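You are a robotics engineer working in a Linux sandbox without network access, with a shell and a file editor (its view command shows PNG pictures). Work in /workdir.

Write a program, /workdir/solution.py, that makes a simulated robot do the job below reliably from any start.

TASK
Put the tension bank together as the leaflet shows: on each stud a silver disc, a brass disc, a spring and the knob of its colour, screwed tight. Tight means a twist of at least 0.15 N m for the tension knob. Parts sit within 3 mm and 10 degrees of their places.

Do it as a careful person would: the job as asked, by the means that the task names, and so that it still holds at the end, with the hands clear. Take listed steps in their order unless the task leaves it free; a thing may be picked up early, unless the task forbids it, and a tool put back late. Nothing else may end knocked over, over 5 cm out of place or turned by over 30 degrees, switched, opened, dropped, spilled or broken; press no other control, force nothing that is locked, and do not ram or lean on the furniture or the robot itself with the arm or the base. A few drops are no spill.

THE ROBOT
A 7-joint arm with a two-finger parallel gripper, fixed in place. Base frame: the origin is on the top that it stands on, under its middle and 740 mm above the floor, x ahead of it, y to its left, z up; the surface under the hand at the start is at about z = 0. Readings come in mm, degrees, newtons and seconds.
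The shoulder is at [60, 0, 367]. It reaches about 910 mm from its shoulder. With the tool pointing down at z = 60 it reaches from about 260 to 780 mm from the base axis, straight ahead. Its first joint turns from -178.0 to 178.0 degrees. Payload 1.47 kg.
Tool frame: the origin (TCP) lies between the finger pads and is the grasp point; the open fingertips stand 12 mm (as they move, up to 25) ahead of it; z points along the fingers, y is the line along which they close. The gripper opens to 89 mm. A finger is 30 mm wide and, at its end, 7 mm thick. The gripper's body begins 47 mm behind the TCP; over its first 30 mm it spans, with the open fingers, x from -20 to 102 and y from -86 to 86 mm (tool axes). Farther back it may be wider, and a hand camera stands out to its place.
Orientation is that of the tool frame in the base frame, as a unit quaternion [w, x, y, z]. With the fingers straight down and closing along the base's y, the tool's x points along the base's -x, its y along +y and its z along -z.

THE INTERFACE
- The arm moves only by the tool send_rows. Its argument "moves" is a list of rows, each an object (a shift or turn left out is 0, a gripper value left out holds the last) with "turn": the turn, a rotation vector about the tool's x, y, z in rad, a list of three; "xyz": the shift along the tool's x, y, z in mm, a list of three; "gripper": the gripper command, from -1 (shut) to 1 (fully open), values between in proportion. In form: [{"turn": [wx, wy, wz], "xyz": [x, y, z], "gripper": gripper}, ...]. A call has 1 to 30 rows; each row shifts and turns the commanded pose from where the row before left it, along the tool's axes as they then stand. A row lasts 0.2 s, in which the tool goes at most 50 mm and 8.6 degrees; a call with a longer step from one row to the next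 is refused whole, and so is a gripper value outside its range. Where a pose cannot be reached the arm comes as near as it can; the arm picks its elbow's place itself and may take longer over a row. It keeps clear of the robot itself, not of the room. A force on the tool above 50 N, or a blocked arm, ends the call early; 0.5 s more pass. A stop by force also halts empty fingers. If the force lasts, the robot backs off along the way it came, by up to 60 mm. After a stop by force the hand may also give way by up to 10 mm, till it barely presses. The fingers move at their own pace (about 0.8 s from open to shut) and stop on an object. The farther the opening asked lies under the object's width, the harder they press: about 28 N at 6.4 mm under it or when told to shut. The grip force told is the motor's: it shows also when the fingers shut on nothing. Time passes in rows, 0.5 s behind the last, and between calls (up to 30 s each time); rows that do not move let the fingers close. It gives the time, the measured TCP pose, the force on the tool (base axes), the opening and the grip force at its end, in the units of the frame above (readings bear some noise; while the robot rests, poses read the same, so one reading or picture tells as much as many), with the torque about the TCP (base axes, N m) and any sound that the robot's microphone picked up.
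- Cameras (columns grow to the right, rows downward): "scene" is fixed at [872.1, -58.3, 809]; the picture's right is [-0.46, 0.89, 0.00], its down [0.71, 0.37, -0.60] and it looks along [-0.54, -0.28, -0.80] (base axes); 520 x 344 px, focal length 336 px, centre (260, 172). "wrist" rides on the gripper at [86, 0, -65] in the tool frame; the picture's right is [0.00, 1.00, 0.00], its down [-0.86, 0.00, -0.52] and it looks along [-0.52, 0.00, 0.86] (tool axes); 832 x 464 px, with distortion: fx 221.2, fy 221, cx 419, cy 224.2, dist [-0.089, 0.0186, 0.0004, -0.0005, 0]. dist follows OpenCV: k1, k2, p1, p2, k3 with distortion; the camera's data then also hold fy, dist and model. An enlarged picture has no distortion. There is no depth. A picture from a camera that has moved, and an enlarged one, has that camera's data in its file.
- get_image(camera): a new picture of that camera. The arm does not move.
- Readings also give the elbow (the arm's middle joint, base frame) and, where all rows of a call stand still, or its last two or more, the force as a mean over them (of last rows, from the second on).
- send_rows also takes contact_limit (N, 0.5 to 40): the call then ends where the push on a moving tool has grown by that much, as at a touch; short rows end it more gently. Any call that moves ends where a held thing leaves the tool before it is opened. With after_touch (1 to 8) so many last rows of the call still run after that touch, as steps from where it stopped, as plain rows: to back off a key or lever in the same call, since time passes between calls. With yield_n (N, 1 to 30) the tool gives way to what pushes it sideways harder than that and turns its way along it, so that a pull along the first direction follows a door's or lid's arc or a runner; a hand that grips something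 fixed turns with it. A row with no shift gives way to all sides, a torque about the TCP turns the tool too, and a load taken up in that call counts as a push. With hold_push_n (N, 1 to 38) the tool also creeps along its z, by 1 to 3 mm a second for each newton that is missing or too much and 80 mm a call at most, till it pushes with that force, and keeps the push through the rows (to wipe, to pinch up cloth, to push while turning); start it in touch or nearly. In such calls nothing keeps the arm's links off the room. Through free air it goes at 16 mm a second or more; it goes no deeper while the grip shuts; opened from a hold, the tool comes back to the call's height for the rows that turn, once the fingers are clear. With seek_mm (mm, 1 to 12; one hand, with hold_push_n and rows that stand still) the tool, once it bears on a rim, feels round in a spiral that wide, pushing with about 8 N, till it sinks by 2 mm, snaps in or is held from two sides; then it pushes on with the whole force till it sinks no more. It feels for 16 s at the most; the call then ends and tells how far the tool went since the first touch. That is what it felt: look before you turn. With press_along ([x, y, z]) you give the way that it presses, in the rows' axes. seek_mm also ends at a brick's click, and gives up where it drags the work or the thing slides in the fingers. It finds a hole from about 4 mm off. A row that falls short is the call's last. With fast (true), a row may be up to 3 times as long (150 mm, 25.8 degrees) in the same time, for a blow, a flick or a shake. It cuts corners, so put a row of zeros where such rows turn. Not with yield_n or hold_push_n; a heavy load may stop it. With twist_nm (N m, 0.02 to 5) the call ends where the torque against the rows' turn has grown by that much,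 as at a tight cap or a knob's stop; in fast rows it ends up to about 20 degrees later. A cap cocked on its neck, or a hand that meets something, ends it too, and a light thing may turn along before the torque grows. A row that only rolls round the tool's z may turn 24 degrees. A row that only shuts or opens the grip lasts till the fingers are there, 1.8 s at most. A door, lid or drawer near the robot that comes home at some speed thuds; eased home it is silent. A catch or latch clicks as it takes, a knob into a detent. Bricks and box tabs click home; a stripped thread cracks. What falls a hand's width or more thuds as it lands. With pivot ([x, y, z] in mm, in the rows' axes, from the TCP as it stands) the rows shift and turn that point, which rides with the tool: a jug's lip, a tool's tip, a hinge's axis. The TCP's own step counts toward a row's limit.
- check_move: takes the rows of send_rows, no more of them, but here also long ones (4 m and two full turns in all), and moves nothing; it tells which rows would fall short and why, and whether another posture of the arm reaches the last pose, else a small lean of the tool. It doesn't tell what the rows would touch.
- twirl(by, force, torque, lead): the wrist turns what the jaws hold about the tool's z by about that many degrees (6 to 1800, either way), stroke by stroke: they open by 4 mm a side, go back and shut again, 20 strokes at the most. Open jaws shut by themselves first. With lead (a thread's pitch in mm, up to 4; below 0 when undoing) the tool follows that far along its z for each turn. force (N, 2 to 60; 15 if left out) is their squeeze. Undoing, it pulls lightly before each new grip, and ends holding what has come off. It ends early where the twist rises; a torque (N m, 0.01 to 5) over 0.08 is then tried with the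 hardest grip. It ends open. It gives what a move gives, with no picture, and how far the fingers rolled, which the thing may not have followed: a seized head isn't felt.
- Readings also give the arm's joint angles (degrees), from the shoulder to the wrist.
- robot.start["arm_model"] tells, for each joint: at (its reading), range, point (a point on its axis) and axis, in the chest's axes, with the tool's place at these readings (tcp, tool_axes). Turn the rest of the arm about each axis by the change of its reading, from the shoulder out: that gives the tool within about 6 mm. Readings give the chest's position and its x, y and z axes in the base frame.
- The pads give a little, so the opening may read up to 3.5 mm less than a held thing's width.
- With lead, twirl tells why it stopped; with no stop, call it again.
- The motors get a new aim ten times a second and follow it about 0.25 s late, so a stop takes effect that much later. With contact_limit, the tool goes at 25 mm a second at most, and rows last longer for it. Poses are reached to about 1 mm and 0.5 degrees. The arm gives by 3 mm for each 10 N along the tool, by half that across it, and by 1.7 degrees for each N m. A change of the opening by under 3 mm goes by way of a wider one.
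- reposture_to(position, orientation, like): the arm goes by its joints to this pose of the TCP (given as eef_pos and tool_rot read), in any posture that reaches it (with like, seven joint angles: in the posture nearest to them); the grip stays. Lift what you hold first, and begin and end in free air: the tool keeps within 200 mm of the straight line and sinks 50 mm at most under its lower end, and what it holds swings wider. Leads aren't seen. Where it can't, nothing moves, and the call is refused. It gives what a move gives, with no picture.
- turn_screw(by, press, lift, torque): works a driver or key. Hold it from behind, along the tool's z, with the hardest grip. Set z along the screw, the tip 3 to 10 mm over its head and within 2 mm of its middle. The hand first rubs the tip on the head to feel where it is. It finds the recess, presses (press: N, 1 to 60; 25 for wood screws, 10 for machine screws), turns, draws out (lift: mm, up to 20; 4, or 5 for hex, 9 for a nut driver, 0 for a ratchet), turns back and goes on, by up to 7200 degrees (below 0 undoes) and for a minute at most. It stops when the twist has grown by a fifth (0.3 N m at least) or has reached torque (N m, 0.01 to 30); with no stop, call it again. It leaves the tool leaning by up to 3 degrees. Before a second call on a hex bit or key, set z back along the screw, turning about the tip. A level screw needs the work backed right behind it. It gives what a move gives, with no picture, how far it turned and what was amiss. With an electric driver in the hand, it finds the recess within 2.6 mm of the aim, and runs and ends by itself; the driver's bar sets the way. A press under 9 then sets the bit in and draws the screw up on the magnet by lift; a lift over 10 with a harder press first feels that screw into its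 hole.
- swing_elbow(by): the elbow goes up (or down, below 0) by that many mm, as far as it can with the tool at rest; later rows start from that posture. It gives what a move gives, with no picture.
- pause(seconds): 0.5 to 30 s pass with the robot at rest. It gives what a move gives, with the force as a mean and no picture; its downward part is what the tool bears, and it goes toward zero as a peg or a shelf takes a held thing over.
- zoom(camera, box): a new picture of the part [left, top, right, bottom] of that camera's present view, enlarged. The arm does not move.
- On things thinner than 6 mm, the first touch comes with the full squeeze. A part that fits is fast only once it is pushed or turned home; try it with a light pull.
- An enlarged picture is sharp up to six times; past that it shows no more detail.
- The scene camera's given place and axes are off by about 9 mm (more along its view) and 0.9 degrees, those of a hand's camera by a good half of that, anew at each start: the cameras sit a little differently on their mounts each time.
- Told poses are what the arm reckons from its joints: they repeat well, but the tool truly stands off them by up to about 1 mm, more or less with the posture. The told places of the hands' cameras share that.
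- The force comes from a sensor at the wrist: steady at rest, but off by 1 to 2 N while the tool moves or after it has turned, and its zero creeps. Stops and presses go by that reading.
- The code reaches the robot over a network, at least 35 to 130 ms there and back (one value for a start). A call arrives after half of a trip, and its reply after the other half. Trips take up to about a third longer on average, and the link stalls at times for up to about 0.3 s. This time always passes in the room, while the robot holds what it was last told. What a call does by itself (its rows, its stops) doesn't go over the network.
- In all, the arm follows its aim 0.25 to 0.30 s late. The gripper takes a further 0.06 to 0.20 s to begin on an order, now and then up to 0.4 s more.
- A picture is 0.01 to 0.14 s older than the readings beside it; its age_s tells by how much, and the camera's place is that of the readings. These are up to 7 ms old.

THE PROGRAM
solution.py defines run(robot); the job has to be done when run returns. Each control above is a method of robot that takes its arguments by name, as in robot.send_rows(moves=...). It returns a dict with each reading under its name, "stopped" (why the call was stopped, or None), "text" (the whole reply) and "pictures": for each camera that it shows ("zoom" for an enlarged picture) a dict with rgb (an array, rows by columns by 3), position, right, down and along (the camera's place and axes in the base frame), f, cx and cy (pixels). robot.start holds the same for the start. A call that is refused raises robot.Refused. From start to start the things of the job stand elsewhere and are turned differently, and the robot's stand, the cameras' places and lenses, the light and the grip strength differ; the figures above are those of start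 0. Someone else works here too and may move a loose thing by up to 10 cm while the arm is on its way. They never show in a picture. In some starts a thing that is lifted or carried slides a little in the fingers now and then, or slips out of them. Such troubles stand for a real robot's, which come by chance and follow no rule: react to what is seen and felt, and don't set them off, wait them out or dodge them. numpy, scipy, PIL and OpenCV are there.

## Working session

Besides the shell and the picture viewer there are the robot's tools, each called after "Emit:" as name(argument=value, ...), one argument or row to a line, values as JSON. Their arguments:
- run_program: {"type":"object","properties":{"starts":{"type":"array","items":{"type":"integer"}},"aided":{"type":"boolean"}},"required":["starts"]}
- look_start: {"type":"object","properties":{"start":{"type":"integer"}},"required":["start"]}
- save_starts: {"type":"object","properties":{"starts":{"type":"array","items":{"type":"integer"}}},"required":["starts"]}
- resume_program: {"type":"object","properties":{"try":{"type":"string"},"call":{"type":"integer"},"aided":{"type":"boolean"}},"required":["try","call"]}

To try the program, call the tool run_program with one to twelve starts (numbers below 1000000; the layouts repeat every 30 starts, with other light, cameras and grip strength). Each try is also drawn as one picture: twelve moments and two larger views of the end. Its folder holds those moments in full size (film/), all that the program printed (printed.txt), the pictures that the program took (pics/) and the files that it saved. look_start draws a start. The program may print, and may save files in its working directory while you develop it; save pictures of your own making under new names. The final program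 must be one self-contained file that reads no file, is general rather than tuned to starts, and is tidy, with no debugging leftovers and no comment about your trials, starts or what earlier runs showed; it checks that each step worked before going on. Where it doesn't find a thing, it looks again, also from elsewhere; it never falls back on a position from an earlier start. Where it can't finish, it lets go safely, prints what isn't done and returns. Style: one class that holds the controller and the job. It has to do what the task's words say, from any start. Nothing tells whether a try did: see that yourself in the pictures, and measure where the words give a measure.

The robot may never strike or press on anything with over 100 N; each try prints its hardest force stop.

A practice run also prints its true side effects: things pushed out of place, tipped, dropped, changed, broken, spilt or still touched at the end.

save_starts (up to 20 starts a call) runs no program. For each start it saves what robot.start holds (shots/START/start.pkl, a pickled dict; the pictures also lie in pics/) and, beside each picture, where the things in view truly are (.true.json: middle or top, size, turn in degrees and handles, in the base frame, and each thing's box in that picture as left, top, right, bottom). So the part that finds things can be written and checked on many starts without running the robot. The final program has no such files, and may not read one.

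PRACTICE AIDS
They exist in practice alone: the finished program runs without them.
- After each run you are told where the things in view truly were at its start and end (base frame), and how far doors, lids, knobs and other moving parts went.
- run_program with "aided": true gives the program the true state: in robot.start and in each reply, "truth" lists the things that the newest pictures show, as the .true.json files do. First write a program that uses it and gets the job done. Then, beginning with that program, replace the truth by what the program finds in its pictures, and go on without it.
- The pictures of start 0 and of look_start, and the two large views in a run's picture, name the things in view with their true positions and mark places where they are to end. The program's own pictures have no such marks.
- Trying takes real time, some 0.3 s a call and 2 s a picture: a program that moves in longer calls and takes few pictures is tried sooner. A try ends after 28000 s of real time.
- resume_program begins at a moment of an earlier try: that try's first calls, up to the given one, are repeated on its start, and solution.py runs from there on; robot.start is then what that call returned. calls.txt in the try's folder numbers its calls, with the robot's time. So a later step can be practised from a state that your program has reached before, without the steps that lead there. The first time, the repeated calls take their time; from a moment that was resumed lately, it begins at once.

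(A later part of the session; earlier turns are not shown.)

```bash
cd /workdir; sed -n 1,320p dev/src/f_job.py
```

```text
    def measure_leaflet(self):
        """Narrow the room kept free for the leaflet to where its edges are seen."""
        middle = to_room(self.board, [0, 220, 120])
        self.face(middle, 380, wrap(self.board.yaw + 90 - bearing(middle)), tilt=50)
        view = self.look()
        fine = edge_field(view.rgb, 1.0) * view.clear
        share = (np.arange(30) + 0.5) / 30
        corners = np.array([[-1, 0, 0], [1, 0, 0], [1, 0, 1], [-1, 0, 1]]) * [LEAFLET_WIDTH / 2, 0, LEAFLET_LENGTH]
        sides = np.roll(corners, -1, 0) - corners
        border = (corners[:, None] + share[:, None] * sides[:, None]).reshape(-1, 3)
        ahead = border + np.repeat(unit(sides), len(share), 0)

        def rate(guesses, edges):
            axes = leaning(guesses[:, 2], guesses[:, 3]).swapaxes(1, 2)
            origins = (guesses[:, :3] * [1, 1, 0])[:, None]
            pixels, ends = (project(view, to_room(self.board, p @ axes + origins)) @ [1, 1j] for p in (border, ahead))
            normals = 1j * (ends - pixels) / np.abs(ends - pixels)
            return (pick_pixels(edges, pixels) * np.conj(normals) ** 2).real.mean(1)

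        guesses = np.column_stack(table_of(np.arange(-100, 101, 5), np.arange(145, 176, 5), np.arange(-4, 5, 2), [28]))
        fits = [refine(lambda guesses: rate(guesses, fine), guess, (3, 3, 1, 1))
                for guess in guesses[np.argsort(-rate(guesses, blur_field(fine, 2.5)))[:8]]]
        (x, y, yaw, lean), score = max(fits, key=lambda fit: fit[1])
        if score > 0.4:
            self.leaflet = Record(origin=np.array([x, y, 0]), yaw=yaw, lean=lean, width=LEAFLET_WIDTH)

    def identify(self, view, kind, near):
        """The part that a view shows near a point, if any; brass and yellow look alike from afar."""
        kinds = ("brass", "yellow") if kind in ("brass", "yellow") else (kind,)
        part = max((locate([view], k, near, self.support(k, near)) for k in kinds),
                   key=lambda fit: fit.score - self.all_mounted(fit.kind))
        if kind == "silver" and looks_yellow(view, part.centre):
            return self.identify(view, "brass", near)
        if part.kind in COLOURS and colour_share(view, part) < 0.5:
            return None
        least = SHAPES[part.kind].least_score + (0.08 if kind == "silver" and abs(part.axis[2]) < 0.95 else 0)
        return part if part.score > least and not self.all_mounted(part.kind) else None

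    def all_mounted(self, kind):
        return sum(kind in stack for stack in self.stacks) == (1 if kind in COLOURS else len(STUD_X))

    def notice(self, view):
        """Add the loose parts that a view shows to those known."""
        stacked = [drum_points(self.stud(index, 0), SHAPES[kind].radius + 2, SHAPES[kind].seat, top_of(kind) + 1)
                   for index, stack in enumerate(self.stacks) for kind in stack]
        bare = masked(without_labels(view, self.bank), stacked)
        for grid in (to_room(self.bank, level_grid(np.arange(-160.0, 160), np.arange(-70.0, 70), PLATE_TOP + 6)),
                     to_room(self.board, level_grid(np.arange(-470.0, 470), np.arange(-390.0, 340), PEG_TOP + 1))):
            inside = cv2.erode(resample(view, grid)[1].astype(np.uint8), disc(6)) > 0
            for kind, pixel in likely_spots(*resample(bare, grid)):
                point = grid[pixel]
                sight = np.linspace(point, view.origin, 40)[:-2]
                if (inside[pixel] and point[2] - self.ground(point) < 20 and not self.parts_near(point, 17)
                        and unit(view.origin - point)[2] > 0.62 and self.furniture_distance(sight).min() > 4):
                    part = self.identify(bare, kind, point)
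                    if part and not self.parts_near(part.centre, 15):
                        self.parts.append(part)

    def parts_near(self, point, distance):
        return [part for part in self.parts if np.linalg.norm((part.centre - point)[:2]) < distance]

    def forget(self, part):
        self.parts = [other for other in self.parts if other is not part]

    def loose(self, kind):
        """The known loose parts of a kind, and those that may turn out to be so from nearer by."""
        twin = {"brass": "yellow", "yellow": "brass"}.get(kind)
        return [part for part in self.parts if part.kind == kind or (part.kind == twin and not part.sure)]

    def scan(self, point, distance=300, twist=0.0, half=None):
        """Look for loose parts round a point; with half, in an enlarged picture."""
        point = point * [1, 1, 0] + self.ground(point) * UP
        try:
            self.face(point, distance, twist, tilt=10)
        except Setback:
            return
        self.notice(self.look() if half is None else self.look(point, half))

    def survey(self):
        for x, y in ((-260, 110), (0, 20), (260, 110), (250, -190), (0, -190), (-250, -190)):
            self.scan(to_room(self.board, [x, y, 0]))

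    def feel_stack(self, kind, index):
        """Feel whether one more part has fallen on to a stud; if so, it counts as loose."""
        gap, half = 11.0, SHAPES[kind].half
        place = self.stud(index, self.stack_top(index) + 2.5)
        pose = np.r_[place + fingertip(gap) * UP, bearing(place), 0]
        self.set_opening(gap)
        if self.travel(aloft(pose), gap) and not self.move(pose, step=4, touch=4):
            centre = self.stud(index, self.support(kind, place) + half)
            if self.pose[2] - fingertip(gap) < centre[2] + half + 4:
                self.parts.append(new_part(kind, centre, UP, 1.0))
        self.rise()
        self.set_opening(50)

    def search(self, kind, where):
        """Look for one more part of a kind: round a point, on the bank, then all over the table."""
        studs = sorted(range(len(STUD_X)), key=lambda index: np.linalg.norm(self.stud(index, 0) - where))
        places = [to_room(self.board, [x, y, 0]) for y in (0, -200, 180) for x in (0, -180, 180, 340, -340)]
        places.sort(key=lambda place: np.linalg.norm(place - where))
        steps = [partial(self.scan, where, 260)]
        steps += [partial(self.scan, self.stud(index, 0), 190, half=75) for index in studs]
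        steps += [partial(self.feel_stack, kind, index) for index in studs]
        steps += [partial(self.scan, place, 220, 40 * (k % 3 - 1)) for k, place in enumerate(places)]
        known = len(self.loose(kind))
        for step in steps:
            step()
            if len(self.loose(kind)) > known:
                return

    def choose(self, kind):
        """The best loose part of a kind. One that lies on the bank is in the way, so it comes first."""
        if not self.loose(kind):
            self.search(kind, self.bank.origin)
        if not self.loose(kind):
            raise Missing(f"found no loose {NAMES[kind]}")
        return max(self.loose(kind), key=lambda part: part.score - 0.1 * part.tries + 0.1 * part.axis[2]
                   + (part.kind == kind) * 0.5 + (self.ground(part.centre) == PLATE_TOP))

    def examine(self, part):
        """Look at a part from above and, while in doubt, from three sides. Bring what is known of it
        up to date, and return the view that shows it best."""
        sightings = []
        for twist, tilt in ((0, 5), (60, -20), (-60, -20), (0, 45)):
            self.face(part.centre, 175, twist, tilt)
            view = self.look(part.centre, 60)
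            seen = self.identify(without_labels(view, self.bank), part.kind, part.centre)
            if seen:
                sightings.append((seen, view))
                if abs(seen.axis[2]) > 0.98 or seen.score > SHAPES[seen.kind].least_score + 0.13:
                    break
        if sightings:
            seen, view = max(sightings, key=lambda sighting: sighting[0].score)
            part.kind, part.centre, part.axis, part.sure = seen.kind, seen.centre, seen.axis, True
            self.notice(view)
            self.settle(part, 12.0)
            return view
        self.forget(part)
        self.notice(view)
        self.scan(part.centre, 260)
        for again in self.parts_near(part.centre, 15):
            again.tries = part.tries + 6
        raise Setback(f"a {NAMES[part.kind]} is not where it was")

    def settle(self, part, doubt):
        """Stand a nearly level part level on its support, if that is within doubt of its measured height."""
        if abs(part.axis[2]) > np.cos(np.radians(11)):
            part.axis = UP * np.sign(part.axis[2])
            height = self.support(part.kind, part.centre) + SHAPES[part.kind].half
            if abs(height - part.centre[2]) < doubt:
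                part.centre = np.array([*part.centre[:2], height])
                return True
        return False

    # ------------------------------------------------------------ picking up

    def grasp_poses(self, part):
        """Poses in which the pads would close on a part, the best first. The hand likes to stay as it is
        turned. A grasp that is askew to the part's axis comes last: it only serves to fetch the part."""
        shape, side = SHAPES[part.kind], bearing(part.centre)
        width, point = 2 * shape.radius, part.centre + shape.grip * part.axis
        turns = np.column_stack(table_of(np.arange(-150, 151, 5), np.arange(-35, 66, 5)))
        turns = np.vstack([[wrap(self.pose[3] - side), self.pose[4]], turns])
        workable = self.workable(poses_with([0, 0, fingertip(width) - 6], point, side + turns[:, 0], turns[:, 1]))
        choices, shifts, depths = table_of(np.flatnonzero(workable), [0, -5, 5, -8, 8, -11, 11, -13, 13],
                                           [7, 6, 4.5, 3, 2, 1])
        twists, tilts = turns[choices.astype(int)].T
        pads = np.column_stack([shifts, 0 * shifts, fingertip(width) - depths])
        poses = poses_with(pads, point, side + twists, tilts)
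        held_axes = part.axis @ tool_axes(side + twists, tilts)
        askew, gaps, uprights = np.abs(held_axes[:, 1]), self.floor_gaps(poses, width), upright_tilt(held_axes)
        cost = (((tilts - 3) / 22) ** 2 + np.minimum(((uprights - 3) / 25) ** 2, 4)
                + np.maximum(np.abs(uprights - 12) - 48, 0) / 1.5
                + (twists / 90) ** 2 * (1 + (tilts / 20) ** 2) + (shifts / 10) ** 4 + np.abs(shifts) / 10
                + 0.15 * (7 - depths) ** 2 + 1.5 * (choices > 0) + 2 * (gaps < 1.2)
                + np.where(askew < SQUARE, (askew / 0.1) ** 2, 90 + 20 * askew))
        for heading in part.failed_headings:
            cost += 6 * np.cos(np.radians(poses[:, 3] - heading)) ** 8
        usable = (gaps > 0.3) & ((askew < 0.45) | (part.kind not in DISCS))
        return poses[usable][np.argsort(cost[usable])]

    def floor_gaps(self, poses, width):
        """How far the fingertips are over what lies under them."""
        ends = np.column_stack(table_of([-15, 0, 15], np.outer([-1, 1], [width / 2, width / 2 + 13]), fingertip(width)))
        ends = ends @ tool_axes(poses[:, 3], poses[:, 4]).swapaxes(1, 2) + poses[:, None, :3]
        return np.min(ends[..., 2] - self.ground(ends), 1)

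    def grasps(self, part):
        """Grasps that leave the hand room, as (pose, opening); roomy ones first."""
        poses, width = self.grasp_poses(part), 2 * SHAPES[part.kind].radius
        for spare, margin, among, count in ((18, 4, 60, 20), (18, 0, 600, 80), (10, 0, len(poses), 1500)):
            ranks = np.unique(np.geomspace(1, max(among, 1), count).astype(int)) - 1
            for pose in poses[ranks[ranks < len(poses)]]:
                way = np.linspace(raised(pose, 0.8), aloft(pose), 5)
                if (self.clearance(way[0], width, width + spare + 2 * margin, part) >= 0
                        and self.clearance(way, width, width + spare, part) >= 0):
                    yield pose, width + spare

    def approach(self, part):
        """Choose a grasp and wait just over it; return it, and whether that took a move."""
        for pose, opening in islice(self.grasps(part), 12):
            if opening != self.opening:
                self.set_opening(opening)
            over = raised(pose, 38)
            if np.linalg.norm((over - self.pose)[:3]) < 12 and np.abs(wrap(over - self.pose)[3:]).max() < 1.5:
                if self.in_reach(pose):
                    return pose, False
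            elif self.travel(aloft(pose), opening) and self.in_reach(pose):
                self.move(over)
                return pose, True
        raise Setback(f"found no way to take a {NAMES[part.kind]}")

    def pick(self, part, kind):
        """Take up a part, if it proves to be of the kind wanted."""
        part.tries += 1
        from_above = self.examine(part)
        if part.kind != kind:
            raise Setback(f"what looked like a {NAMES[kind]} is a {NAMES[part.kind]}")
        if kind in DISCS:
            part.axis = side_up(from_above, part)
        pose, moved = self.approach(part)
        for _ in range(4):
            view = self.look(part.centre, 40)
            seen = locate([view, from_above], kind, part.centre, self.support(kind, part.centre), slack=6,
                          toward=part.axis if kind in DISCS else None)
            if seen.score < SHAPES[kind].least_score - 0.05:
                raise Setback(f"a {NAMES[kind]} has moved")
            part.centre, part.axis = seen.centre, seen.axis
            if self.settle(part, 5.0):
                seen = fit_part([close_up(view, part.centre, kind)], kind, part.centre, part.axis, (1.5, 1.5, 0), 0)
                part.centre = seen.centre
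            pose, moved = self.approach(part)
            if not moved:
                break
        self.close_on(part, pose)

    def close_on(self, part, pose):
        """Go down to a grasp and shut the fingers; for a flat part, first feel for what it lies on."""
        opening, full = self.opening, 2 * SHAPES[part.kind].radius
        extra = 5 if self.floor_gaps(pose[None], full)[0] < 1.5 else 0
        part.failed_headings.append(pose[3])
        self.move(raised(pose, 24))
        if not self.move(raised(pose, -extra), step=2, touch=4) and self.pose[2] > pose[2] + 2.5:
            raise Setback(f"a finger touched something on the way down to a {NAMES[part.kind]}")
        width = self.set_opening(0)
        at, axes = tool_reading(self.reply)
        axis = part.axis @ axes
        square = abs(axis[1]) < SQUARE + 0.02
        if not (full - 3 if square and part.kind != "spring" else 12) < width < full + (2 if square else 5):
            self.set_opening(opening)
            raise Setback(f"the fingers did not close across a {NAMES[part.kind]}")
        self.forget(part)
        self.held = Record(kind=part.kind, width=width, centre=(part.centre - at) @ axes * [1, 0, 1],
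                           axis=unit(axis * [1, not square, 1]))
        self.move(raised(self.pose, 8), step=4)

    def slides(self, part):
        """Shifts that take a part along its ground without pushing it into anything, to roomy places first."""
        things, radius = self.uprights(part), SHAPES[part.kind].radius
        turns, lengths = table_of(np.radians(np.arange(0, 360, 10)), np.arange(10, 51, 5))
        shifts = lengths[:, None] * np.column_stack([np.cos(turns), np.sin(turns), 0 * turns])
        ways = part.centre + np.linspace(0 * shifts, shifts, 11, axis=1)
        gaps = np.linalg.norm(ways[..., None, :2] - things[:, :2], axis=-1) - things[:, 2] - radius
        off_plate = box_distance(to_frame(self.bank, ways) * [1, 1, 0], PLATE)
        if self.ground(part.centre) == PLATE_TOP:
            usable = off_plate[:, -1] < -6
        else:
            usable = self.ground(ways[:, -1]) == self.ground(part.centre)
            gaps = np.dstack([gaps, off_plate - radius])
        squeeze = np.max(np.minimum(gaps[:, :1], -2) - gaps, (1, 2))
        cost = 4 * np.maximum(squeeze, 0) + lengths / 10 - np.minimum(gaps[:, -1].min(1), 20)
        for place in self.spoilt_places:
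            cost += 15 * (np.linalg.norm((ways[:, -1] - place)[:, :2], axis=1) < 12)
        usable &= squeeze < 3
        return shifts[usable][np.argsort(cost[usable])]

    def drags(self, part):
        """Poses that set the shut fingers on top of a part, each with a shift that they have room for."""
        top = part.centre + stands_above(SHAPES[part.kind], -part.axis) * UP
        xs, ys, twists = table_of([0, -4, 4, -8, 8, -12, 12], [0, -4, 4], np.arange(-90, 91, 15))
        tips = np.column_stack([xs, ys, fingertip(0) + 0 * xs])
        poses = poses_with(tips, top, bearing(top) + twists, 0 * twists)[np.argsort(np.hypot(xs, 2 * ys))]
        poses = [pose for pose in poses[self.workable(poses)]
                 if self.clearance(np.linspace(raised(pose, 1), aloft(pose), 4), 0, 0, part) >= 0]
        for shift in self.slides(part)[:40]:
            for pose in poses[:40]:
                if self.clearance(np.linspace(pose, pose + [*shift, 0, 0], 6) + [0, 0, 1, 0, 0], 0, 0, part) >= 0:
                    yield pose, shift

    def drag(self, part):
        """Press the shut fingers lightly on a part, and slide it to where there is room to grip it."""
        self.examine(part)
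        self.set_opening(0)
        for pose, shift in islice(self.drags(part), 8):
            if self.travel(aloft(pose), 0) and self.in_reach(pose):
                self.move(raised(pose, 24))
                if not self.move(raised(pose, -3), step=2, touch=3):
                    rows = self.rows_through(between(self.pose, self.pose + [*shift, 0, 0], 2.0))
                    self.reply = self.robot.send_rows(moves=rows + [{}], hold_push_n=5)
                    self.adopt_reading()
                self.rise()
                self.set_opening(50)
                self.forget(part)
                self.spoilt_places.append(part.centre + shift)
                self.search(part.kind, part.centre + shift)
                return
        self.set_opening(50)
        raise Setback(f"found no way to slide a {NAMES[part.kind]}")

    def make_room(self, part):
        """Help a part that cannot be taken as it lies: by turns, slide it aside or take a neighbour away."""
        part.tries += 1
        crowd = [other for other in self.parts_near(part.centre, 55) if other is not part]
        if crowd and part.tries % 2:
            other = min(crowd, key=lambda other: np.linalg.norm(other.centre - part.centre) + 10 * other.tries)
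            self.pick(other, other.kind)
            self.set_down()
        else:
            self.drag(part)
```

```bash
cd /workdir; sed -n 321,620p dev/src/f_job.py; cat dev/src/z_dev.py
```

```text
    # ------------------------------------------------------------ putting down

    def holds(self):
        return self.held is not None and self.reply["gripper_width"] > self.held.width - 6

    def check_hold(self):
        if not self.holds():
            raise Setback(f"a {NAMES[self.held.kind]} slipped out")

    def study_hold(self, view):
        """Measure how the part lies in the fingers; it may have slid down or swung between them."""
        held, (at, axes) = self.held, view.tool
        patch = close_up(view, at + axes @ held.centre, held.kind)
        patch.origin, patch.axes = (patch.origin - at) @ axes, axes.T @ patch.axes
        fits = []
        for slide, swing in zip(*table_of([0, 3, 6], [0, -25, 25, -50, 50])):
            axis = Rotation.from_euler("y", swing, degrees=True).apply(held.axis)
            shift, lean, doubt = ((2, 0.5, 2), 8, 0.1) if swing else ((0.6, 0.4, 1.5), 1.5, 0.004 * slide)
            fits.append(fit_part([patch], held.kind, held.centre - slide * UP @ axes, axis, shift, lean, trust=0.012))
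            fits[-1].score -= doubt
        best = max(fits, key=lambda fit: fit.score)
        if best.score < SHAPES[held.kind].least_score - 0.12:
            raise Setback(f"cannot see how a {NAMES[held.kind]} lies in the fingers")
        held.centre, held.axis = best.centre, best.axis

    def over_stud(self, index, foot, heading, tilt):
        """The pose in which the held part's foot is at a height on a stud's line."""
        middle = self.stud(index, foot + SHAPES[self.held.kind].half)
        return poses_with(self.held.centre, middle, [heading], [tilt])[0]

    def release_height(self, index, heading, tilt):
        """The lowest that the held part can be brought on a stud with room to open the fingers."""
        held = self.held
        lowest = THREAD_START + 1 if held.kind in COLOURS else SHAPES[held.kind].seat + 1.5
        for foot in np.arange(lowest, THREAD_START + 2.1, 1.0):
            pose = self.over_stud(index, foot, heading, tilt)
            if self.clearance(pose, held.width, held.width + 14, self.stacks[index]) >= 0:
                return foot
        return None

    def carry_to_stud(self, index):
        """Hold the part upright over a stud; tell whether that can be done."""
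        tilt, side = upright_tilt(self.held.axis), bearing(self.stud(index, 0))
        if not -38 < tilt < 48 or abs(self.held.axis[1]) > SQUARE:
            return False
        options = []
        for twist in np.arange(-90, 91, 15.0):
            foot = self.release_height(index, side + twist, tilt)
            if foot is not None and self.workable(self.over_stud(index, foot, side + twist, tilt)[None])[0]:
                options.append((foot / 3 + (twist / 60) ** 2 * (1 + (tilt / 15) ** 2), side + twist, foot))
        return any(self.travel(self.over_stud(index, HOVER, heading, tilt), self.held.width)
                   and self.in_reach(self.over_stud(index, foot, heading, tilt))
                   for _, heading, foot in sorted(options))

    def feel_for_hole(self, level):
        """Lower the held part past a stud's tip, which it meets in the pose given. Where it bears on
        the tip, lift it and try the likeliest place close by; return the offset that worked."""
        offsets = np.column_stack(table_of(np.arange(-3.5, 3.6, 0.25), np.arange(-3.5, 3.6, 0.25), [0], [0], [0]))
        chances = np.exp(-np.sum(offsets ** 2, 1) / 5)
        for _ in range(12):
            offset = offsets[chances.argmax()]
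            self.move(raised(level + offset, 4), step=20)
            self.check_hold()
            if self.move(raised(level + offset, -5), step=1.5, touch=4) or self.pose[2] < level[2] - 3.5:
                return offset
            for tried, doubt in (((self.pose - level) * [1, 1, 0, 0, 0], 0.9), (offset, 0.4)):
                chances *= 1 - doubt * np.exp(-np.sum((offsets - tried) ** 2, 1) / 0.9)
            self.move(raised(self.pose, 4))
        return None

    def thread_on(self, index):
        """Lower the held part on to a stud and let go; tell whether it could be held upright there."""
        refound = False
        for _ in range(6):
            if not self.carry_to_stud(index):
                return False
            self.check_hold()
            expected = self.stud(index, 50)
            view = self.look(expected, 80)
            self.study_hold(view)
            if not self.follow_bank(view, index) and not refound:
                self.refind_bank(index)
                refound = True
                continue
            heading, tilt = self.pose[3], upright_tilt(self.held.axis)
            if np.linalg.norm(self.stud(index, 50) - expected) > 3 or abs(tilt - self.pose[4]) > 6:
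                continue
            tilt = self.pose[4] if abs(tilt - self.pose[4]) < 2.5 else tilt
            foot = self.release_height(index, heading, tilt) or THREAD_START + 1
            offset = self.feel_for_hole(self.over_stud(index, STUD_TOP, heading, tilt))
            if offset is not None:
                self.move(self.over_stud(index, foot, heading, tilt) + offset, step=3, touch=4)
                self.set_opening(self.held.width + 14)
                clear = self.over_stud(index, HOVER, heading, tilt)
                self.held = None
                self.move(clear)
                return True
        raise Setback(f"a {NAMES[self.held.kind]} would not go on to its stud")

    def resting_places(self):
        """Poses in which to let go of the held part over a free piece of the mat, the best first.
        It is turned so that it settles upright if the hand can turn that far, else as far as it can."""
        held, shape = self.held, SHAPES[self.held.kind]
        wish = upright_tilt(held.axis)
        xs, ys, twists, leans = table_of(np.arange(-360, 361, 30), [-150, -120, -90, 90], [0, -45, 45, -80, 80],
                                         np.arange(0, 150, 5))
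        spots = to_room(self.board, np.column_stack([xs, ys, 0 * xs]))
        headings, tilts = bearing(spots) + twists, wish - np.sign(wish - 14) * leans
        axes = tool_axes(headings, tilts)
        corners = np.vstack([box_points(box, 500) for box in hand_boxes(held.width, held.width + 14)])
        heights = stands_above(shape, axes @ held.axis)
        drops = np.maximum(3.2 - heights - (axes[:, 2] @ (corners - held.centre).T).min(1), 0.5)
        spots[:, 2] = MAT_TOP + heights + drops
        things = self.uprights(None)
        room = (np.linalg.norm(spots[:, None, :2] - things[:, :2], axis=-1) - things[:, 2]).min(1)
        room = np.minimum(room, box_distance(to_frame(self.bank, spots) * [1, 1, 0], PLATE))
        radius = np.linalg.norm((spots - SHOULDER)[:, :2], axis=1)
        cost = (drops / 3 + leans / 8 + 25 * (leans > shape.steady) + np.abs(twists) / 30
                + np.abs(radius - 520) / 80 - np.minimum(room, 70) / 12)
        usable = (room > 35) & (radius < 680) & (drops < 40) & (tilts > -56) & (tilts < 80)
        for place in self.spoilt_places:
            cost += 15 * (np.linalg.norm((spots - place)[:, :2], axis=1) < 70)
        poses = poses_with(held.centre, spots, headings, tilts)[usable][np.argsort(cost[usable])]
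        for first in range(0, len(poses), 300):
            share = poses[first:first + 300]
            yield from share[self.workable(share)]

    def set_down(self):
        held = self.held
        clear = (pose for pose in self.resting_places() if self.clearance(pose, held.width, held.width + 14) >= 0)
        for pose in islice(clear, 30):
            if self.travel(aloft(pose), held.width) and self.in_reach(pose):
                self.spoilt_places.append(pose[:3])
                self.move(raised(pose, 25))
                self.move(pose, step=2.5, touch=4)
                self.spoilt_places.pop()
                self.set_opening(held.width + 14)
                at, axes = tool_reading(self.reply)
                self.held = None
                self.move(raised(self.pose, 50), step=15)
                self.search(held.kind, at + axes @ held.centre)
                return
        raise Setback(f"found no free place for a {NAMES[held.kind]}")

    def foot_on_stud(self, kind, index):
        """The height of a part's foot on a stud, seen from here or else from other sides; None if it is not there."""
        shape = SHAPES[kind]
        centres = np.array([self.stud(index, foot + shape.half) for foot in np.arange(shape.seat, STUD_TOP + 1)])
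        for twist in (None, 50, -50):
            if twist is not None:
                self.face(centres[0], 170, twist, tilt=-15)
            view = self.look(centres[3], 45)
            patches = [close_up(view, centres.mean(0), kind, half=42)]
            scores = agreement(patches[0], 0, shape, centres, np.tile(UP, (len(centres), 1)))
            fits = [fit_part(patches, kind, centre, UP, (0.7, 0.7, 0.7), 2, trust=0.008)
                    for centre in (centres[0], centres[scores.argmax()])]
            seen = max(fits, key=lambda fit: fit.score - 0.005 * fit.centre[2])
            if seen.score > shape.least_score - 0.1:
                return seen.centre[2] - shape.half
        return None

    # ------------------------------------------------------------ the job

    def tighten(self, index):
        """Screw a knob down until it holds the twist asked for."""
        kind, opening = COLOURS[index], 2 * KNOB.radius + 16
        heading = bearing(self.stud(index, 0)) + 70

        def grip(foot):
            return np.r_[self.stud(index, foot + 2 + fingertip(2 * KNOB.radius)), heading, 0]

        self.set_opening(opening)
        if not self.travel(grip(HOVER - 5), opening):
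            raise Setback("found no way to a knob on its stud")
        self.follow_bank(self.look(self.stud(index, 40), 80), index)
        foot = self.foot_on_stud(kind, index)
        if foot is None or not self.travel(grip(HOVER - 5), opening):
            self.refind_bank(index)
            raise Setback(f"cannot get at the {NAMES[kind]} on its stud")
        if not self.move(grip(foot), step=4, touch=4):
            raise Setback("a finger touched a knob on its stud")
        for _ in range(4):
            self.reply = self.robot.twirl(by=1200, force=15, torque=TIGHT + 0.1, lead=1.0)
            self.adopt_reading()
            if self.reply["stopped"]:
                break
        twist = self.felt_twist(opening)
        self.move(raised(self.pose, 45))
        foot = self.foot_on_stud(kind, index)
        if twist < TIGHT + 0.03 or foot is None or foot > KNOB.seat + 2.5:
            raise Setback(f"the {NAMES[kind]} is not tight yet")

    def felt_twist(self, opening):
        """Grip a knob, turn it on little by little, and return the twist that it holds."""
        self.move(self.pose + [0, 0, 0, np.clip(self.reply["joint angles"][6] - 60, 0, 120), 0])
        free = self.reply["wrist_torque"][2]
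        self.set_opening(0)
        twists = [0.0]
        while len(twists) < 12 and np.mean(twists[-2:]) < TIGHT + 0.06:
            self.move(self.pose - [0, 0, 0, 2, 0])
            twists.append(self.reply["wrist_torque"][2] - free)
        self.set_opening(opening)
        self.adopt_reading()
        return np.mean(twists[-2:])

    def recover(self):
        """After a setback: get clear, put down what is held, and look for what has fallen."""
        where = self.pose[:3]
        self.rise()
        if self.holds():
            self.set_down()
        elif self.held:
            fallen, self.held = self.held.kind, None
            self.set_opening(50)
            self.search(fallen, where)

    def attempt(self, step, *arguments, tries=18):
        """Repeat a step until it works; tell whether it did."""
        for _ in range(tries):
            try:
                if step(*arguments) is not False:
                    return True
            except (Setback, self.robot.Refused) as setback:
                print(f"Setback: {setback}")
                if isinstance(setback, Missing):
                    return False
                try:
                    self.recover()
                except (Setback, self.robot.Refused) as further:
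                    print(f"Setback: {further}")
        return False

    def mount(self, kind, index):
        """Bring one part on to a stud. Tell False where this only got as far as to make room round
        the part, or to stand it up."""
        if self.held:
            self.recover()
        part = self.choose(kind)
        if part.tries % 3 == 2:
            self.make_room(part)
            return False
        self.pick(part, kind)
        if not self.thread_on(index):
            self.set_down()
            return False
        if self.foot_on_stud(kind, index) is None:
            self.search(kind, self.stud(index, 0))
            raise Setback(f"a {NAMES[kind]} is not on its stud")
        self.stacks[index].append(kind)
        return True

    def prepare(self):
        self.find_bank()
        self.calibrate()
        self.measure_leaflet()
        self.survey()

    def withdraw(self):
        """Put down anything still held, and draw the hand clear."""
        if self.holds():
            self.rise()
            self.set_down()
        self.move(raised(self.pose, max(170 - self.pose[2], 0)))

    def work(self):
        undone = []
        if not self.attempt(self.prepare, tries=3):
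            print("Not done: the bank was not found, so nothing is assembled.")
            return
        for layer, name in enumerate(("silver", "brass", "spring", None)):
            for index, colour in enumerate(COLOURS):
                kind = name or colour
                if len(self.stacks[index]) < layer or not self.attempt(self.mount, kind, index):
                    undone.append(f"no {NAMES[kind]} on the {colour} stud")
                elif kind in COLOURS and not self.attempt(self.tighten, index, tries=3):
                    undone.append(f"the {NAMES[kind]} is not tight")
        self.attempt(self.withdraw, tries=3)
        print("Not done: " + "; ".join(undone) if undone else "The tension bank is assembled and tight.")


def run(robot):
    TensionBank(robot).work()


import pickle, time, traceback, sys
np.set_printoptions(precision=2,suppress=True,linewidth=200)
def log(*a):
    with open('log.txt','a') as f: print(*a,file=f)
def J(a,n=1): return '['+' '.join('%.*f'%(n,v) for v in np.ravel(a))+']'
def P(p): return '%s %s ax%s s%.2f'%(p.kind,J(p.centre),J(p.axis,2),p.score if hasattr(p,'score') else 0)
class Abort(Exception): pass
LIMIT=24; SKIP=False; CHAOS=0.25
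_print=print
def print(*a,**k):
    if k or not str(a[0]).startswith('Setback'): _print(*a,**k)
FITS=[]
_fit=fit_part
def fit_part(*a,**k):
    r=_fit(*a,**k); FITS.append(r); del FITS[:-20]; return r
class Spy:
    def __init__(s,r): s.r=r; s.start=r.start; s.truth=None; s.Refused=r.Refused; s.n=0; s.tq=[]
    def __getattr__(s,n):
        def f(**k):
            s.n+=1; t0=time.time()
            if s.n>2500: raise Abort()
            try: o=getattr(s.r,n)(**k)
            except Exception as e: log('REFUSED',n,str(e)[:300]); raise
            if o.get('pictures'): s.truth=o.get('truth')
            if n=='check_move':
                if 'every row' not in o['text']: log('  check',o['text'][:200])
            elif 'eef_pos' in o:
                s.tq.append(o['wrist_torque'][2])
                x=' | '.join(l for l in o['text'].split('\n') if not l.startswith(('t:','eef_pos','tool_rot','force:','wrist_torque','gripper_width','finger_force','joint angles','elbow:','chest','joints allow','mean force')))
                log('  #%d %s t%.0f r%.1f'%(s.n,n,o['t'],time.time()-t0),J(o['eef_pos']),'q',J(o['joint angles'],0),'w%.1f'%o['gripper_width'],'F',J(o['force']),x.split('; the commanded')[0][:260])
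            return o
        return f
class Dev(TensionBank):
    n=0; bad=0
    def near(s,p):
        if not s.robot.truth: return ''
        u=min(s.robot.truth,key=lambda u:np.linalg.norm(np.array(u['centre'])-p)); return 'TRUE %s d%s tilt %s'%(u['name'],J(np.array(u['centre'])-p),u.get('tilt'))
    def look(s,centre=None,half=45.):
        v=super().look(centre,half); s.n+=1; tag=sys._getframe(1).f_code.co_name
        d=dict(vars(v)); d['rgb']=np.clip(v.rgb*s.white+.5,0,255).astype(np.uint8); d['clear']=np.packbits(v.clear.astype(bool),-1)
        d['rgb']=cv2.imencode('.png',d['rgb'])[1]
        pickle.dump(dict(view=d,white=s.white,tag=tag,centre=centre,truth=s.robot.truth,board=s.board,bank=s.bank,pose=s.pose,q=s.reply['joint angles'],width=s.reply['gripper_width'],held=s.held and vars(s.held),stacks=s.stacks,parts=s.parts,leaflet=s.leaflet,call=s.robot.n,cam=(s.camera_origin,s.camera_axes)),open('v%03d.pkl'%s.n,'wb'))
        log(' pic',s.n,tag,J(s.pose,0))
        return v
    def calibrate(s): super().calibrate(); log('BANK',J(s.bank.origin),'%.2f'%s.bank.yaw,J(s.camera_origin),'grip')
    def measure_leaflet(s): super().measure_leaflet(); log('LEAF',J(s.leaflet.origin),J([s.leaflet.yaw,s.leaflet.lean,s.leaflet.width]))
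    def survey(s):
        super().survey(); log('SURVEY',' '.join(sorted(p.kind for p in s.parts)))
        for p in s.parts: log('   ',P(p))
    def examine(s,p): v=super().examine(p); log('A',P(p),s.near(p.centre)); return v
    def approach(s,p): r=super().approach(p); log('GRASP',P(p),J(r[0]),s.opening,r[1],s.near(p.centre)); return r
    def mount(s,k,i): log('MOUNT',k,i); return super().mount(k,i)
    def set_down(s): log('SETDOWN',P(s.held)); return super().set_down()
    def study_hold(s,v):
        b=P(s.held)
        try: super().study_hold(v)
        finally: log('HOLD',b,'->',P(s.held),J([f.score for f in FITS[-15:]],2),s.near(v.tool[0]+v.tool[1]@s.held.centre))
    def drag(s,p): log('DRAG',P(p)); super().drag(p)
    def drags(s,p):
        for pose,sh in super().drags(p): log('SLIDE',J(pose),J(sh),'to',J(p.centre+sh)); yield pose,sh
    seen=None
    def search(s,k,w): log('SEARCH',k,J(w,0)); n=s.n; super().search(k,w); log('FOUND',s.n-n,' ; '.join(P(p) for p in s.loose(k)))
    def feel_stack(s,k,i): n=len(s.parts); super().feel_stack(k,i); log('FEEL',k,i,len(s.parts)-n)
    def thread_on(s,i):
        if s.seen is None: s.seen=set(); s.rng=np.random.default_rng(int(s.robot.start['pictures']['scene']['rgb'].sum())) if CHAOS else None
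        key=sum(map(len,s.stacks)); r=s.rng
        if CHAOS and key not in s.seen:
            s.seen.add(key); u=r.random()
            if u<CHAOS:
                s.rise(); g=s.pose.copy(); g[:2]+=r.uniform(.5,1.05)*(s.stud(i,0)-g[:3])[:2]+r.normal(0,12,2); g[3]=bearing(g); g[4]=np.clip(g[4]+r.uniform(-40,40),-30,45)
                if s.travel(g,s.held.width):
                    log('CHAOS drop',s.held.kind); s.set_opening(60); s.set_opening(0); s.bad-=1; raise Setback('chaos')
            elif u<CHAOS*1.2:
                h=s.held; j=(i+int(r.integers(1,4)))%4
                if not(s.stacks[j] and s.stacks[j][-1] in COLOURS) and super().thread_on(j):
                    log('CHAOS stud',h.kind,j); s.held=h; s.set_opening(0); s.bad-=1; raise Setback('chaos')
        return super().thread_on(i)
    def tighten(s,i):
        if not SKIP: super().tighten(i)
    def follow_bank(s,v,i,slack=1.2):
        b=s.stud(i,0); n=sorted(spot_labels(v,s.bank,slack)); r=super().follow_bank(v,i,slack); log('SHIFT',r,n,J(s.stud(i,0)-b,2),'total',J(s.bank.origin-s.board.origin),'%.2f'%(s.bank.yaw-s.board.yaw)); return r
    def feel_for_hole(s,l): n=s.robot.n; r=super().feel_for_hole(l); log('HOLE',s.held.kind,(s.robot.n-n+1)//3,r if r is None else J(r[:2],2)); return r
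    def foot_on_stud(s,k,i): n=s.n; r=super().foot_on_stud(k,i); log('SITS',k,r and '%.1f'%(r-SHAPES[k].seat),'views',s.n-n,J([f.score for f in FITS[-2:]],2)); return r
    def felt_twist(s,p): n=len(s.robot.tq); r=super().felt_twist(p); log('TWIST %.2f'%r,J(s.robot.tq[n:],2),'grip %.0f'%0); return r
    def recover(s):
        log('SETBACK',traceback.format_exc().strip().split('\n')[-1]); s.bad+=1
        if s.bad>LIMIT: raise Abort()
        super().recover()
def run(robot):
    try: Dev(Spy(robot)).work()
    except Abort: print('ABORTED')
```

```bash
cd /workdir; cat dev/src/b_pics.py dev/src/c_fit.py dev/src/d_find.py
```

```text
# ---------------------------------------------------------------- pictures

def view_of(picture):
    """A picture with its camera as told; "clear" marks the pixels that the hand leaves free."""
    told = np.array([picture["right"], picture["down"], picture["along"]], float).T
    rgb = np.asarray(picture["rgb"], np.float32)
    return Record(rgb=rgb, clear=np.ones(rgb.shape[:2], np.float32),
                  origin=np.array(picture["position"], float),
                  axes=Rotation.from_matrix(told).as_matrix(),
                  focal=np.array([picture["f"], picture.get("fy", picture["f"])], float),
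                  middle=np.array([picture["cx"], picture["cy"]], float),
                  dist=picture.get("dist"))


def project(view, points):
    local = (points - view.origin) @ view.axes
    flat = local[..., :2] / np.maximum(local[..., 2:], 1e-3)
    if view.dist is not None:
        k1, k2, p1, p2, k3 = view.dist
        x, y = np.moveaxis(np.clip(flat, -5, 5), -1, 0)
        r2 = x * x + y * y
        gain = np.maximum(1 + r2 * (k1 + r2 * (k2 + r2 * k3)), 0.6)
        flat = np.stack([x * gain + 2 * p1 * x * y + p2 * (r2 + 2 * x * x),
                         y * gain + 2 * p2 * x * y + p1 * (r2 + 2 * y * y)], -1)
    return flat * view.focal + view.middle


def blur(image, sigma):
    return cv2.GaussianBlur(image, (0, 0), sigma)


def disc(radius):
    return cv2.getStructuringElement(cv2.MORPH_ELLIPSE, (2 * radius + 1, 2 * radius + 1))


def resample(view, points):
    """What a view shows at a grid of points, and where it shows anything."""
    pixels = np.clip(project(view, points), -9, 9999).astype(np.float32)
    clear = cv2.remap(view.clear, pixels, None, cv2.INTER_LINEAR) > 0.99
    steps = np.linalg.norm(np.diff(pixels, axis=1), axis=-1)[clear[:, 1:]]
    smooth = blur(view.rgb, 0.4 * max(np.median(steps), 1)) if steps.size else view.rgb
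    return cv2.remap(smooth, pixels, None, cv2.INTER_LINEAR, borderMode=cv2.BORDER_REPLICATE), clear


def level_grid(xs, ys, height):
    return np.stack(np.broadcast_arrays(xs[None, :], ys[:, None], height), -1).astype(float)


def brightness(rgb):
    return np.log(rgb.mean(-1) + 6)


def tint(rgb):
    """Colour without brightness as a complex number: its angle is the hue, red at zero."""
    r, g, b = np.moveaxis(rgb / (rgb.mean(-1, keepdims=True) + 10), -1, 0)
    return (r - (g + b) / 2) + 1j * np.sqrt(0.75) * (g - b)


HUES = {"red": 0.0, "yellow": 48.0, "brass": 49.0, "green": 135.0, "blue": 220.0}


def colour_strength(tints, name):
    """How strongly tints show the named colour."""
    seen = tints * np.exp(-1j * np.radians(HUES[name]))
    return np.maximum(seen.real - 1.5 * np.abs(seen.imag), 0).astype(np.float32)


def peaks(score, least, radius):
    """Row and column of the local maxima of a map, the highest first."""
    rows, columns = np.nonzero((score >= cv2.dilate(score, disc(radius))) & (score > least))
    order = np.argsort(-score[rows, columns])
    return list(zip(rows[order], columns[order]))


def spot_bank(view):
    """The frame of the best row of four labels on a bright plate, if there is one."""
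    xs, ys = np.arange(-300.0, 900, 2), np.arange(-800.0, 800, 2)
    grid = level_grid(xs, ys, PLATE_TOP)
    rgb, clear = resample(view, grid)
    tints = tint(rgb) - tint(cv2.medianBlur(rgb.astype(np.uint8), 21).astype(np.float32))
    maps = [blur(colour_strength(tints, name) * clear, 1.5) for name in COLOURS]
    light = blur(brightness(rgb), 2)

    def read(image, points):
        return map_coordinates(image, [(points[:, 1] - ys[0]) / 2, (points[:, 0] - xs[0]) / 2], order=1)

    best, best_score = None, 0.14
    yellows, blues = ([grid[p] for p in peaks(m, 0.08, 5)[:40]] for m in (maps[0], maps[3]))
    for yellow in yellows:
        for blue in blues:
            if abs(np.linalg.norm(blue - yellow) - np.ptp(STUD_X)) > 14:
                continue
            yaw = direction(blue - yellow)
            bank = Record(origin=(yellow + blue) / 2 - turned(yaw) @ LABELS.mean(0), yaw=yaw)
            row = np.linspace(yellow, blue, 4)
            colours = min(read(m, row)[i] for i, m in enumerate(maps))
            plate, before, behind = (np.median(read(light, to_room(bank, LABELS + [0, y, 0]))) for y in (20, -35, 95))
            score = colours * np.clip((plate - max(before, behind)) / 0.3, 0, 1)
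            if score > best_score:
                best, best_score = bank, score
    return best


def spot_labels(view, bank, slack):
    """Middles, by stud, of the labels that are near their places and whole to within slack."""
    steps = np.arange(-22 - 3.5 * slack, 22 + 3.5 * slack, 0.25)
    label_pixels = int(np.prod(LABEL_SIZE) / 0.25 ** 2)
    seen = {}
    for index, name in enumerate(COLOURS):
        grid = to_room(bank, level_grid(steps, steps, 0.0) + LABELS[index])
        rgb, clear = resample(view, grid)
        strength = blur(colour_strength(tint(rgb), name) * clear, 1.0)
        level = max(np.sort(strength, axis=None)[-int(0.4 * label_pixels)], 0.2)
        count, blobs, stats, _ = cv2.connectedComponentsWithStats((strength > level / 2).astype(np.uint8))
        for blob in range(1, count):
            length, depth, area = stats[blob, 2:] * [0.25, 0.25, 0.25 ** 2]
            inside = blobs == blob
            if (np.allclose((length, depth), LABEL_SIZE, atol=slack) and area > (0.93 - 0.03 * slack) * length * depth
                    and clear[cv2.dilate(inside.astype(np.uint8), disc(4)) > 0].all()):
                seen[index] = grid[inside].mean(0)
    return seen


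# ---------------------------------------------------------------- outlines

def edge_field(rgb, sigma):
    """Edges as complex numbers: size near 1 on any clear edge, angle twice that of its normal."""
    logs = blur(np.log(rgb + 12), sigma)
    slope = (cv2.Sobel(logs, -1, 1, 0) + 1j * cv2.Sobel(logs, -1, 0, 1)) * (sigma / 8)
    field = np.mean(slope ** 2, -1)
    size = np.abs(field).astype(np.float32)
    return (field / (cv2.dilate(size, disc(int(2 * sigma) + 1)) + 0.02 ** 2)).astype(np.complex64)


def blur_field(field, sigma):
    return blur(field.real, sigma) + 1j * blur(field.imag, sigma)


def likeness(rgb, kind):
    """A map that is higher on a part of this kind than round it; silver has no such look."""
    if kind == "silver":
        return None
    if kind == "spring":
        return -brightness(rgb)
    return 2 * colour_strength(tint(rgb), kind)


def close_up(view, centre, kind, scale=3.0, half=34):
    """A small picture aimed at a point, with a coarse and a fine map of what outlines show."""
    distance = np.linalg.norm(centre - view.origin)
    along = (centre - view.origin) / distance
    right = unit(np.cross(view.axes[:, 1], along))
    axes = np.column_stack([right, np.cross(along, right), along])
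    steps = np.arange(-half * scale, half * scale + 1) / scale
    rgb, clear = resample(view, level_grid(steps, steps, distance) @ axes.T + view.origin)
    grain = max(1.0, 0.6 * scale * distance / view.focal[0])
    edges, look = edge_field(rgb, grain), likeness(rgb, kind)
    if look is not None:
        look = cv2.morphologyEx(blur(look, 0.7), cv2.MORPH_CLOSE, disc(int(1.3 * scale)))
    levels = [Record(edges=1.8 * blur_field(edges, 0.8 * scale), reach=1.8 * scale,
                     look=None if look is None else blur(look, 0.8 * scale)),
              Record(edges=edges, reach=max(0.5 * scale, grain), look=look)]
    return Record(rgb=rgb, clear=clear, levels=levels, origin=view.origin, axes=axes, dist=None,
                  focal=scale * distance, middle=half * scale)


def outline(shape, centres, axes, eye, count=36):
    """Points, tangents and lengths along the edges that parts show to an eye, and which of
    them lie on the silhouette. Hidden points have no length."""
    sight = eye - centres
    height = dot(sight, axes)
    aside = sight - height * axes + 1e-3
    spread = np.linalg.norm(aside, axis=-1, keepdims=True)
    frames = np.stack([aside / spread, np.cross(axes, aside / spread), axes], 1)
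    profile = np.array(shape.profile, float)
    normals = unit(np.diff(profile, axis=0)) @ [[0, -1], [1, 0]]
    turn = np.linspace(0, 2 * np.pi, count, endpoint=False) + np.zeros_like(height)
    cos, sin = np.cos(turn), np.sin(turn)
    facing = [n[0] * (spread * cos - r) + n[1] * (height - h) > 0 for n, (r, h) in zip(normals, profile)]
    pieces, step = [], 2 * np.pi * shape.radius / count
    for (r, h), below, above in zip(profile, facing[:1] + facing, facing + facing[-1:]):
        pieces.append(([r * cos, r * sin, h + 0 * cos], [-step * sin, step * cos, 0 * cos],
                       below | above, below ^ above))
    (r0, h0), (r1, h1), normal = profile[-3], profile[-2], normals[-2]
    graze = (r0 - normal[1] * (height - h0) / normal[0]) / spread
    share = np.tile((np.arange(6) + 0.5) / 6, 2)
    cos = np.clip(graze, -1, 1) + 0 * share
    sin = np.sqrt(1 - cos ** 2) * np.repeat([1, -1], 6)
    r, h, shown = r0 + share * (r1 - r0), h0 + share * (h1 - h0), np.abs(cos) < 1
    pieces.append(([r * cos, r * sin, h + 0 * cos],
                   [(r1 - r0) / 6 * cos, (r1 - r0) / 6 * sin, (h1 - h0) / 6 + 0 * cos], shown, shown))
    points, tangents, shown, silhouette = (np.concatenate(column, -1) for column in zip(*pieces))
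    return (np.moveaxis(points, 0, -1) @ frames + centres[:, None],
            np.moveaxis(tangents, 0, -1) @ frames, shown, silhouette)


def pick_pixels(image, pixels):
    """Values of an image at pixels given as complex numbers."""
    columns, rows = pixels.real.astype(np.float32), pixels.imag.astype(np.float32)
    if np.iscomplexobj(image):
        return pick_pixels(image.real, pixels) + 1j * pick_pixels(image.imag, pixels)
    return cv2.remap(np.ascontiguousarray(image, np.float32), columns, rows, cv2.INTER_LINEAR)


def agreement(patch, level, shape, centres, axes):
    """How well a close-up bears out each of many placings of a part, from 0 to about 1."""
    points, tangents, shown, silhouette = outline(shape, centres, axes, patch.origin)
    pixels, ends, middles = (project(patch, p) @ [1, 1j] for p in (points, points + tangents, centres))
    length = np.abs(ends - pixels) * shown + 1e-6
    normals = 1j * (ends - pixels) / (np.abs(ends - pixels) + 1e-6)
    weight = length * pick_pixels(patch.clear, pixels)
    maps = patch.levels[level]

    def mean(values, chosen):
        seen = np.sum(weight * chosen, 1)
        return np.sum(weight * chosen * values, 1) / np.maximum(seen, 0.55 * np.sum(length * chosen, 1))

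    score = mean((pick_pixels(maps.edges, pixels) * np.conj(normals) ** 2).real, shown)
    if maps.look is None:
        return score
    outward = maps.reach * normals * np.sign(((pixels - middles[:, None]) * np.conj(normals)).real)
    contrast = pick_pixels(maps.look, pixels - outward) - pick_pixels(maps.look, pixels + outward)
    return 0.6 * score + 0.4 * mean(np.tanh(contrast / 0.7), silhouette)


def refine(rate, mean, spread, rounds=10, crowd=160):
    """Climb to a high rating by drawing round the best guesses so far."""
    random = np.random.default_rng(0)
    mean, scatter = np.array(mean, float), np.diag(np.square(spread)).astype(float)
    for _ in range(rounds):
        guesses = random.multivariate_normal(mean, scatter, crowd)
        guesses[0] = mean
        best = guesses[np.argsort(-rate(guesses))[:crowd // 8]]
        scatter = 0.3 * scatter + 0.7 * (best - mean).T @ (best - mean) / len(best)
        mean = best.mean(0)
    return mean, float(rate(mean[None])[0])


def new_part(kind, centre, axis, score):
    return Record(kind=kind, centre=centre, axis=axis, score=score, sure=False, tries=0, failed_headings=[])


def fit_part(patches, kind, centre, axis, shift, lean, trust=0.0):
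    """The placing of a part near a guess that best suits the close-ups.

    shift (x, y, z) and lean tell how far off the guess may be, trust what leaving it costs."""
    sideways = square_to(axis)
    spread = np.array([*shift, np.radians(lean), np.radians(lean)]) + 1e-4

    def placings(changes):
        return centre + changes[:, :3], unit(axis + changes[:, 3:] @ sideways)

    def rate(changes, level):
        scores = [agreement(patch, level, SHAPES[kind], *placings(changes)) for patch in patches]
        strays = (changes / spread) ** 2
        return np.mean(scores, 0) - trust * np.log1p(strays).sum(1) - 0.02 * np.maximum(strays[:, 3:].sum(1) - 7, 0)

    rough, _ = refine(lambda changes: rate(changes, 0), np.zeros(5), spread, rounds=6)
    fine, score = refine(lambda changes: rate(changes, 1), rough, np.minimum(spread, [.6, .6, 1, .08, .08]))
    centres, axes = placings(fine[None])
    return new_part(kind, centres[0], axes[0], score)


def directions(kind):
    """Ways that a resting part's axis may point: straight up, straight down, and rings between."""
    leans = [22, 55, 125, 158] if kind in DISCS else [28, 60, 90, 105, 148]
    tilts, turns = np.radians(table_of(leans, np.arange(0, 360, 22.5)))
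    return np.vstack([UP, -UP, np.column_stack([np.sin(tilts) * np.cos(turns), np.sin(tilts) * np.sin(turns),
                                                np.cos(tilts)])])


def stands_above(shape, axes):
    """How high a part's middle is over its lowest point."""
    radii, heights = np.array(shape.profile, float).T
    upness = axes[..., 2:]
    return np.max(radii * np.sqrt(np.maximum(1 - upness ** 2, 0)) - heights * upness, -1)


def locate(views, kind, near, floor, slack=4.0, toward=None):
    """The place and axis of a part that the first view shows near a point, however it lies;
    with toward, its axis is known to point to that side."""
    shape, eye = SHAPES[kind], views[0].origin
    patches = [close_up(view, near, kind) for view in views]
    shifts = np.column_stack(table_of(np.arange(-slack, slack + 1, 2), np.arange(-slack, slack + 1, 2), [0]))
    seeds = []
    for axis in directions(kind):
        if toward is not None and axis @ toward < 0.1:
            continue
        height = floor + stands_above(shape, axis)
        centres = eye + (near - eye) * (height - eye[2]) / (near[2] - eye[2]) + shifts
        scores = np.mean([agreement(p, 0, shape, centres, np.tile(axis, (len(shifts), 1))) for p in patches], 0)
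        seeds.append((scores.max(), centres[scores.argmax()], axis))

    def edge_on(axis, limit):
        return kind in DISCS and abs(axis[2]) < 0.85 and abs(axis @ unit(views[-1].origin - near)) < limit

    level, aslant = [], []
    for _, centre, axis in sorted(seeds, key=lambda seed: -seed[0]):
        if abs(axis[2]) == 1:
            level.append((centre, axis))
        elif len(aslant) < 4 and not edge_on(axis, 0.7) and all(angle_between(axis, a) > 35 for _, a in aslant):
            aslant.append((centre, axis))
    rise, level_lean, bonus = (3, 3, 0.03) if len(views) > 1 else (0, 0, 0.08)
    fits = [fit_part(patches, kind, centre, axis, (1.5, 1.5, rise), level_lean if abs(axis[2]) == 1 else 9, 0.004)
            for centre, axis in level + aslant]
    return max(fits, key=lambda fit: fit.score - edge_on(fit.axis, 0.5)
               + bonus * (abs(fit.axis[2]) > 0.98) * (0.7 + 0.3 * fit.axis[2]))


def looks_yellow(view, centre):
    """Whether a disc is of brass, which keeps some of its colour even in a glare."""
    tints = tint(close_up(view, centre, "silver", scale=1.0, half=9).rgb)
    return np.median((tints * np.exp(-1j * np.radians(HUES["brass"]))).real) > 0.09


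def colour_share(view, part):
    """How much of what a view shows within a knob's outline has the knob's colour."""
    points = outline(KNOB, part.centre[None], part.axis[None], view.origin)[0][0]
    inside = view.rgb[masked(view, [points]).clear < view.clear]
    return np.sum(colour_strength(tint(inside), part.kind) > 0.13) / max(len(inside), 1)


def side_up(view, part):
    """A disc's axis, pointed by the face that a view shows: the shading of a dome curves, that of a flat does not."""
    facing = part.axis * np.sign(part.axis @ (view.origin - part.centre))
    steps = np.arange(-17, 17.1, 0.5)
    grid = level_grid(steps, steps, 2.0)
    rgb, clear = resample(view, grid @ np.vstack([square_to(facing), facing]) + part.centre)
    face = np.abs(np.linalg.norm(grid[..., :2], axis=-1) - 9.75) < 3.25
    slopes = np.stack(np.gradient(blur(brightness(rgb), 2), 0.5), -1)[face & clear]
    if len(slopes) < 100:
        return part.axis
    curving = np.median(np.linalg.norm(slopes - np.median(slopes, 0), axis=1))
    upside_down = curving < 0.018 if part.kind == "silver" else curving > 0.04
    return -facing if upside_down else facing


def likely_spots(rgb, clear):
    """Kind and pixel of what looks like a part in a plan view of 1 mm to the pixel."""
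    tints = tint(rgb)
    spots = []
    for name in COLOURS:
        strength = np.clip(colour_strength(tints, name) - 0.13, 0, 0.25) * clear
        spots += [(name, peak) for peak in peaks(blur(strength, 7), 0.06, 14)]
    offsets = level_grid(np.arange(-22.0, 23), np.arange(-22.0, 23), 0.0) @ [1, 1j, 0]
    ring = np.exp(-(np.abs(offsets) - SILVER.radius) ** 2 / 2)
    ring = ring / ring.sum() * np.exp(2j * np.angle(offsets))
    edges = edge_field(rgb, 1.3) * clear
    rims = cv2.filter2D(edges.real, -1, ring.real) + cv2.filter2D(edges.imag, -1, ring.imag)
    rims /= np.maximum(cv2.filter2D(clear.astype(np.float32), -1, np.abs(ring)), 0.55)
    spots += [("silver", peak) for peak in peaks(rims, 0.26, 14)]
    background = cv2.medianBlur(np.clip(rgb.mean(-1), 0, 255).astype(np.uint8), 61)
    dark = np.clip(np.log(background + 6.0) - brightness(rgb), 0, 1) * clear * (np.abs(tints) < 0.35)
    dark = cv2.morphologyEx(cv2.morphologyEx(dark, cv2.MORPH_CLOSE, disc(4)), cv2.MORPH_OPEN, disc(5))
    return spots + [("spring", peak) for peak in peaks(blur(dark, 5), 0.4, 12)]


def masked(view, outlines):
    """The view without what lies within the given sets of points."""
    clear = view.clear.copy()
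    for points in outlines:
        if ((points - view.origin) @ view.axes)[:, 2].min() > 5:
            pixels = np.clip(project(view, points), -9999, 9999).round().astype(np.int32)
            cv2.fillConvexPoly(clear, cv2.convexHull(pixels), 0.0)
    return Record(**{**vars(view), "clear": clear})


def without_labels(view, bank):
    """The view without the bank's labels, but with whatever lies on them."""
    clear, tints = view.clear.copy(), tint(view.rgb)
    for label, name in zip(LABELS, COLOURS):
        around = masked(view, [to_room(bank, label + box_points((-17, 17, -9, 9, 0, 1), 40))]).clear == 0
        coloured = cv2.dilate((colour_strength(tints, name) > 0.1).astype(np.uint8), disc(2)) > 0
        clear[around & coloured] = 0
    return Record(**{**vars(view), "clear": clear})
```

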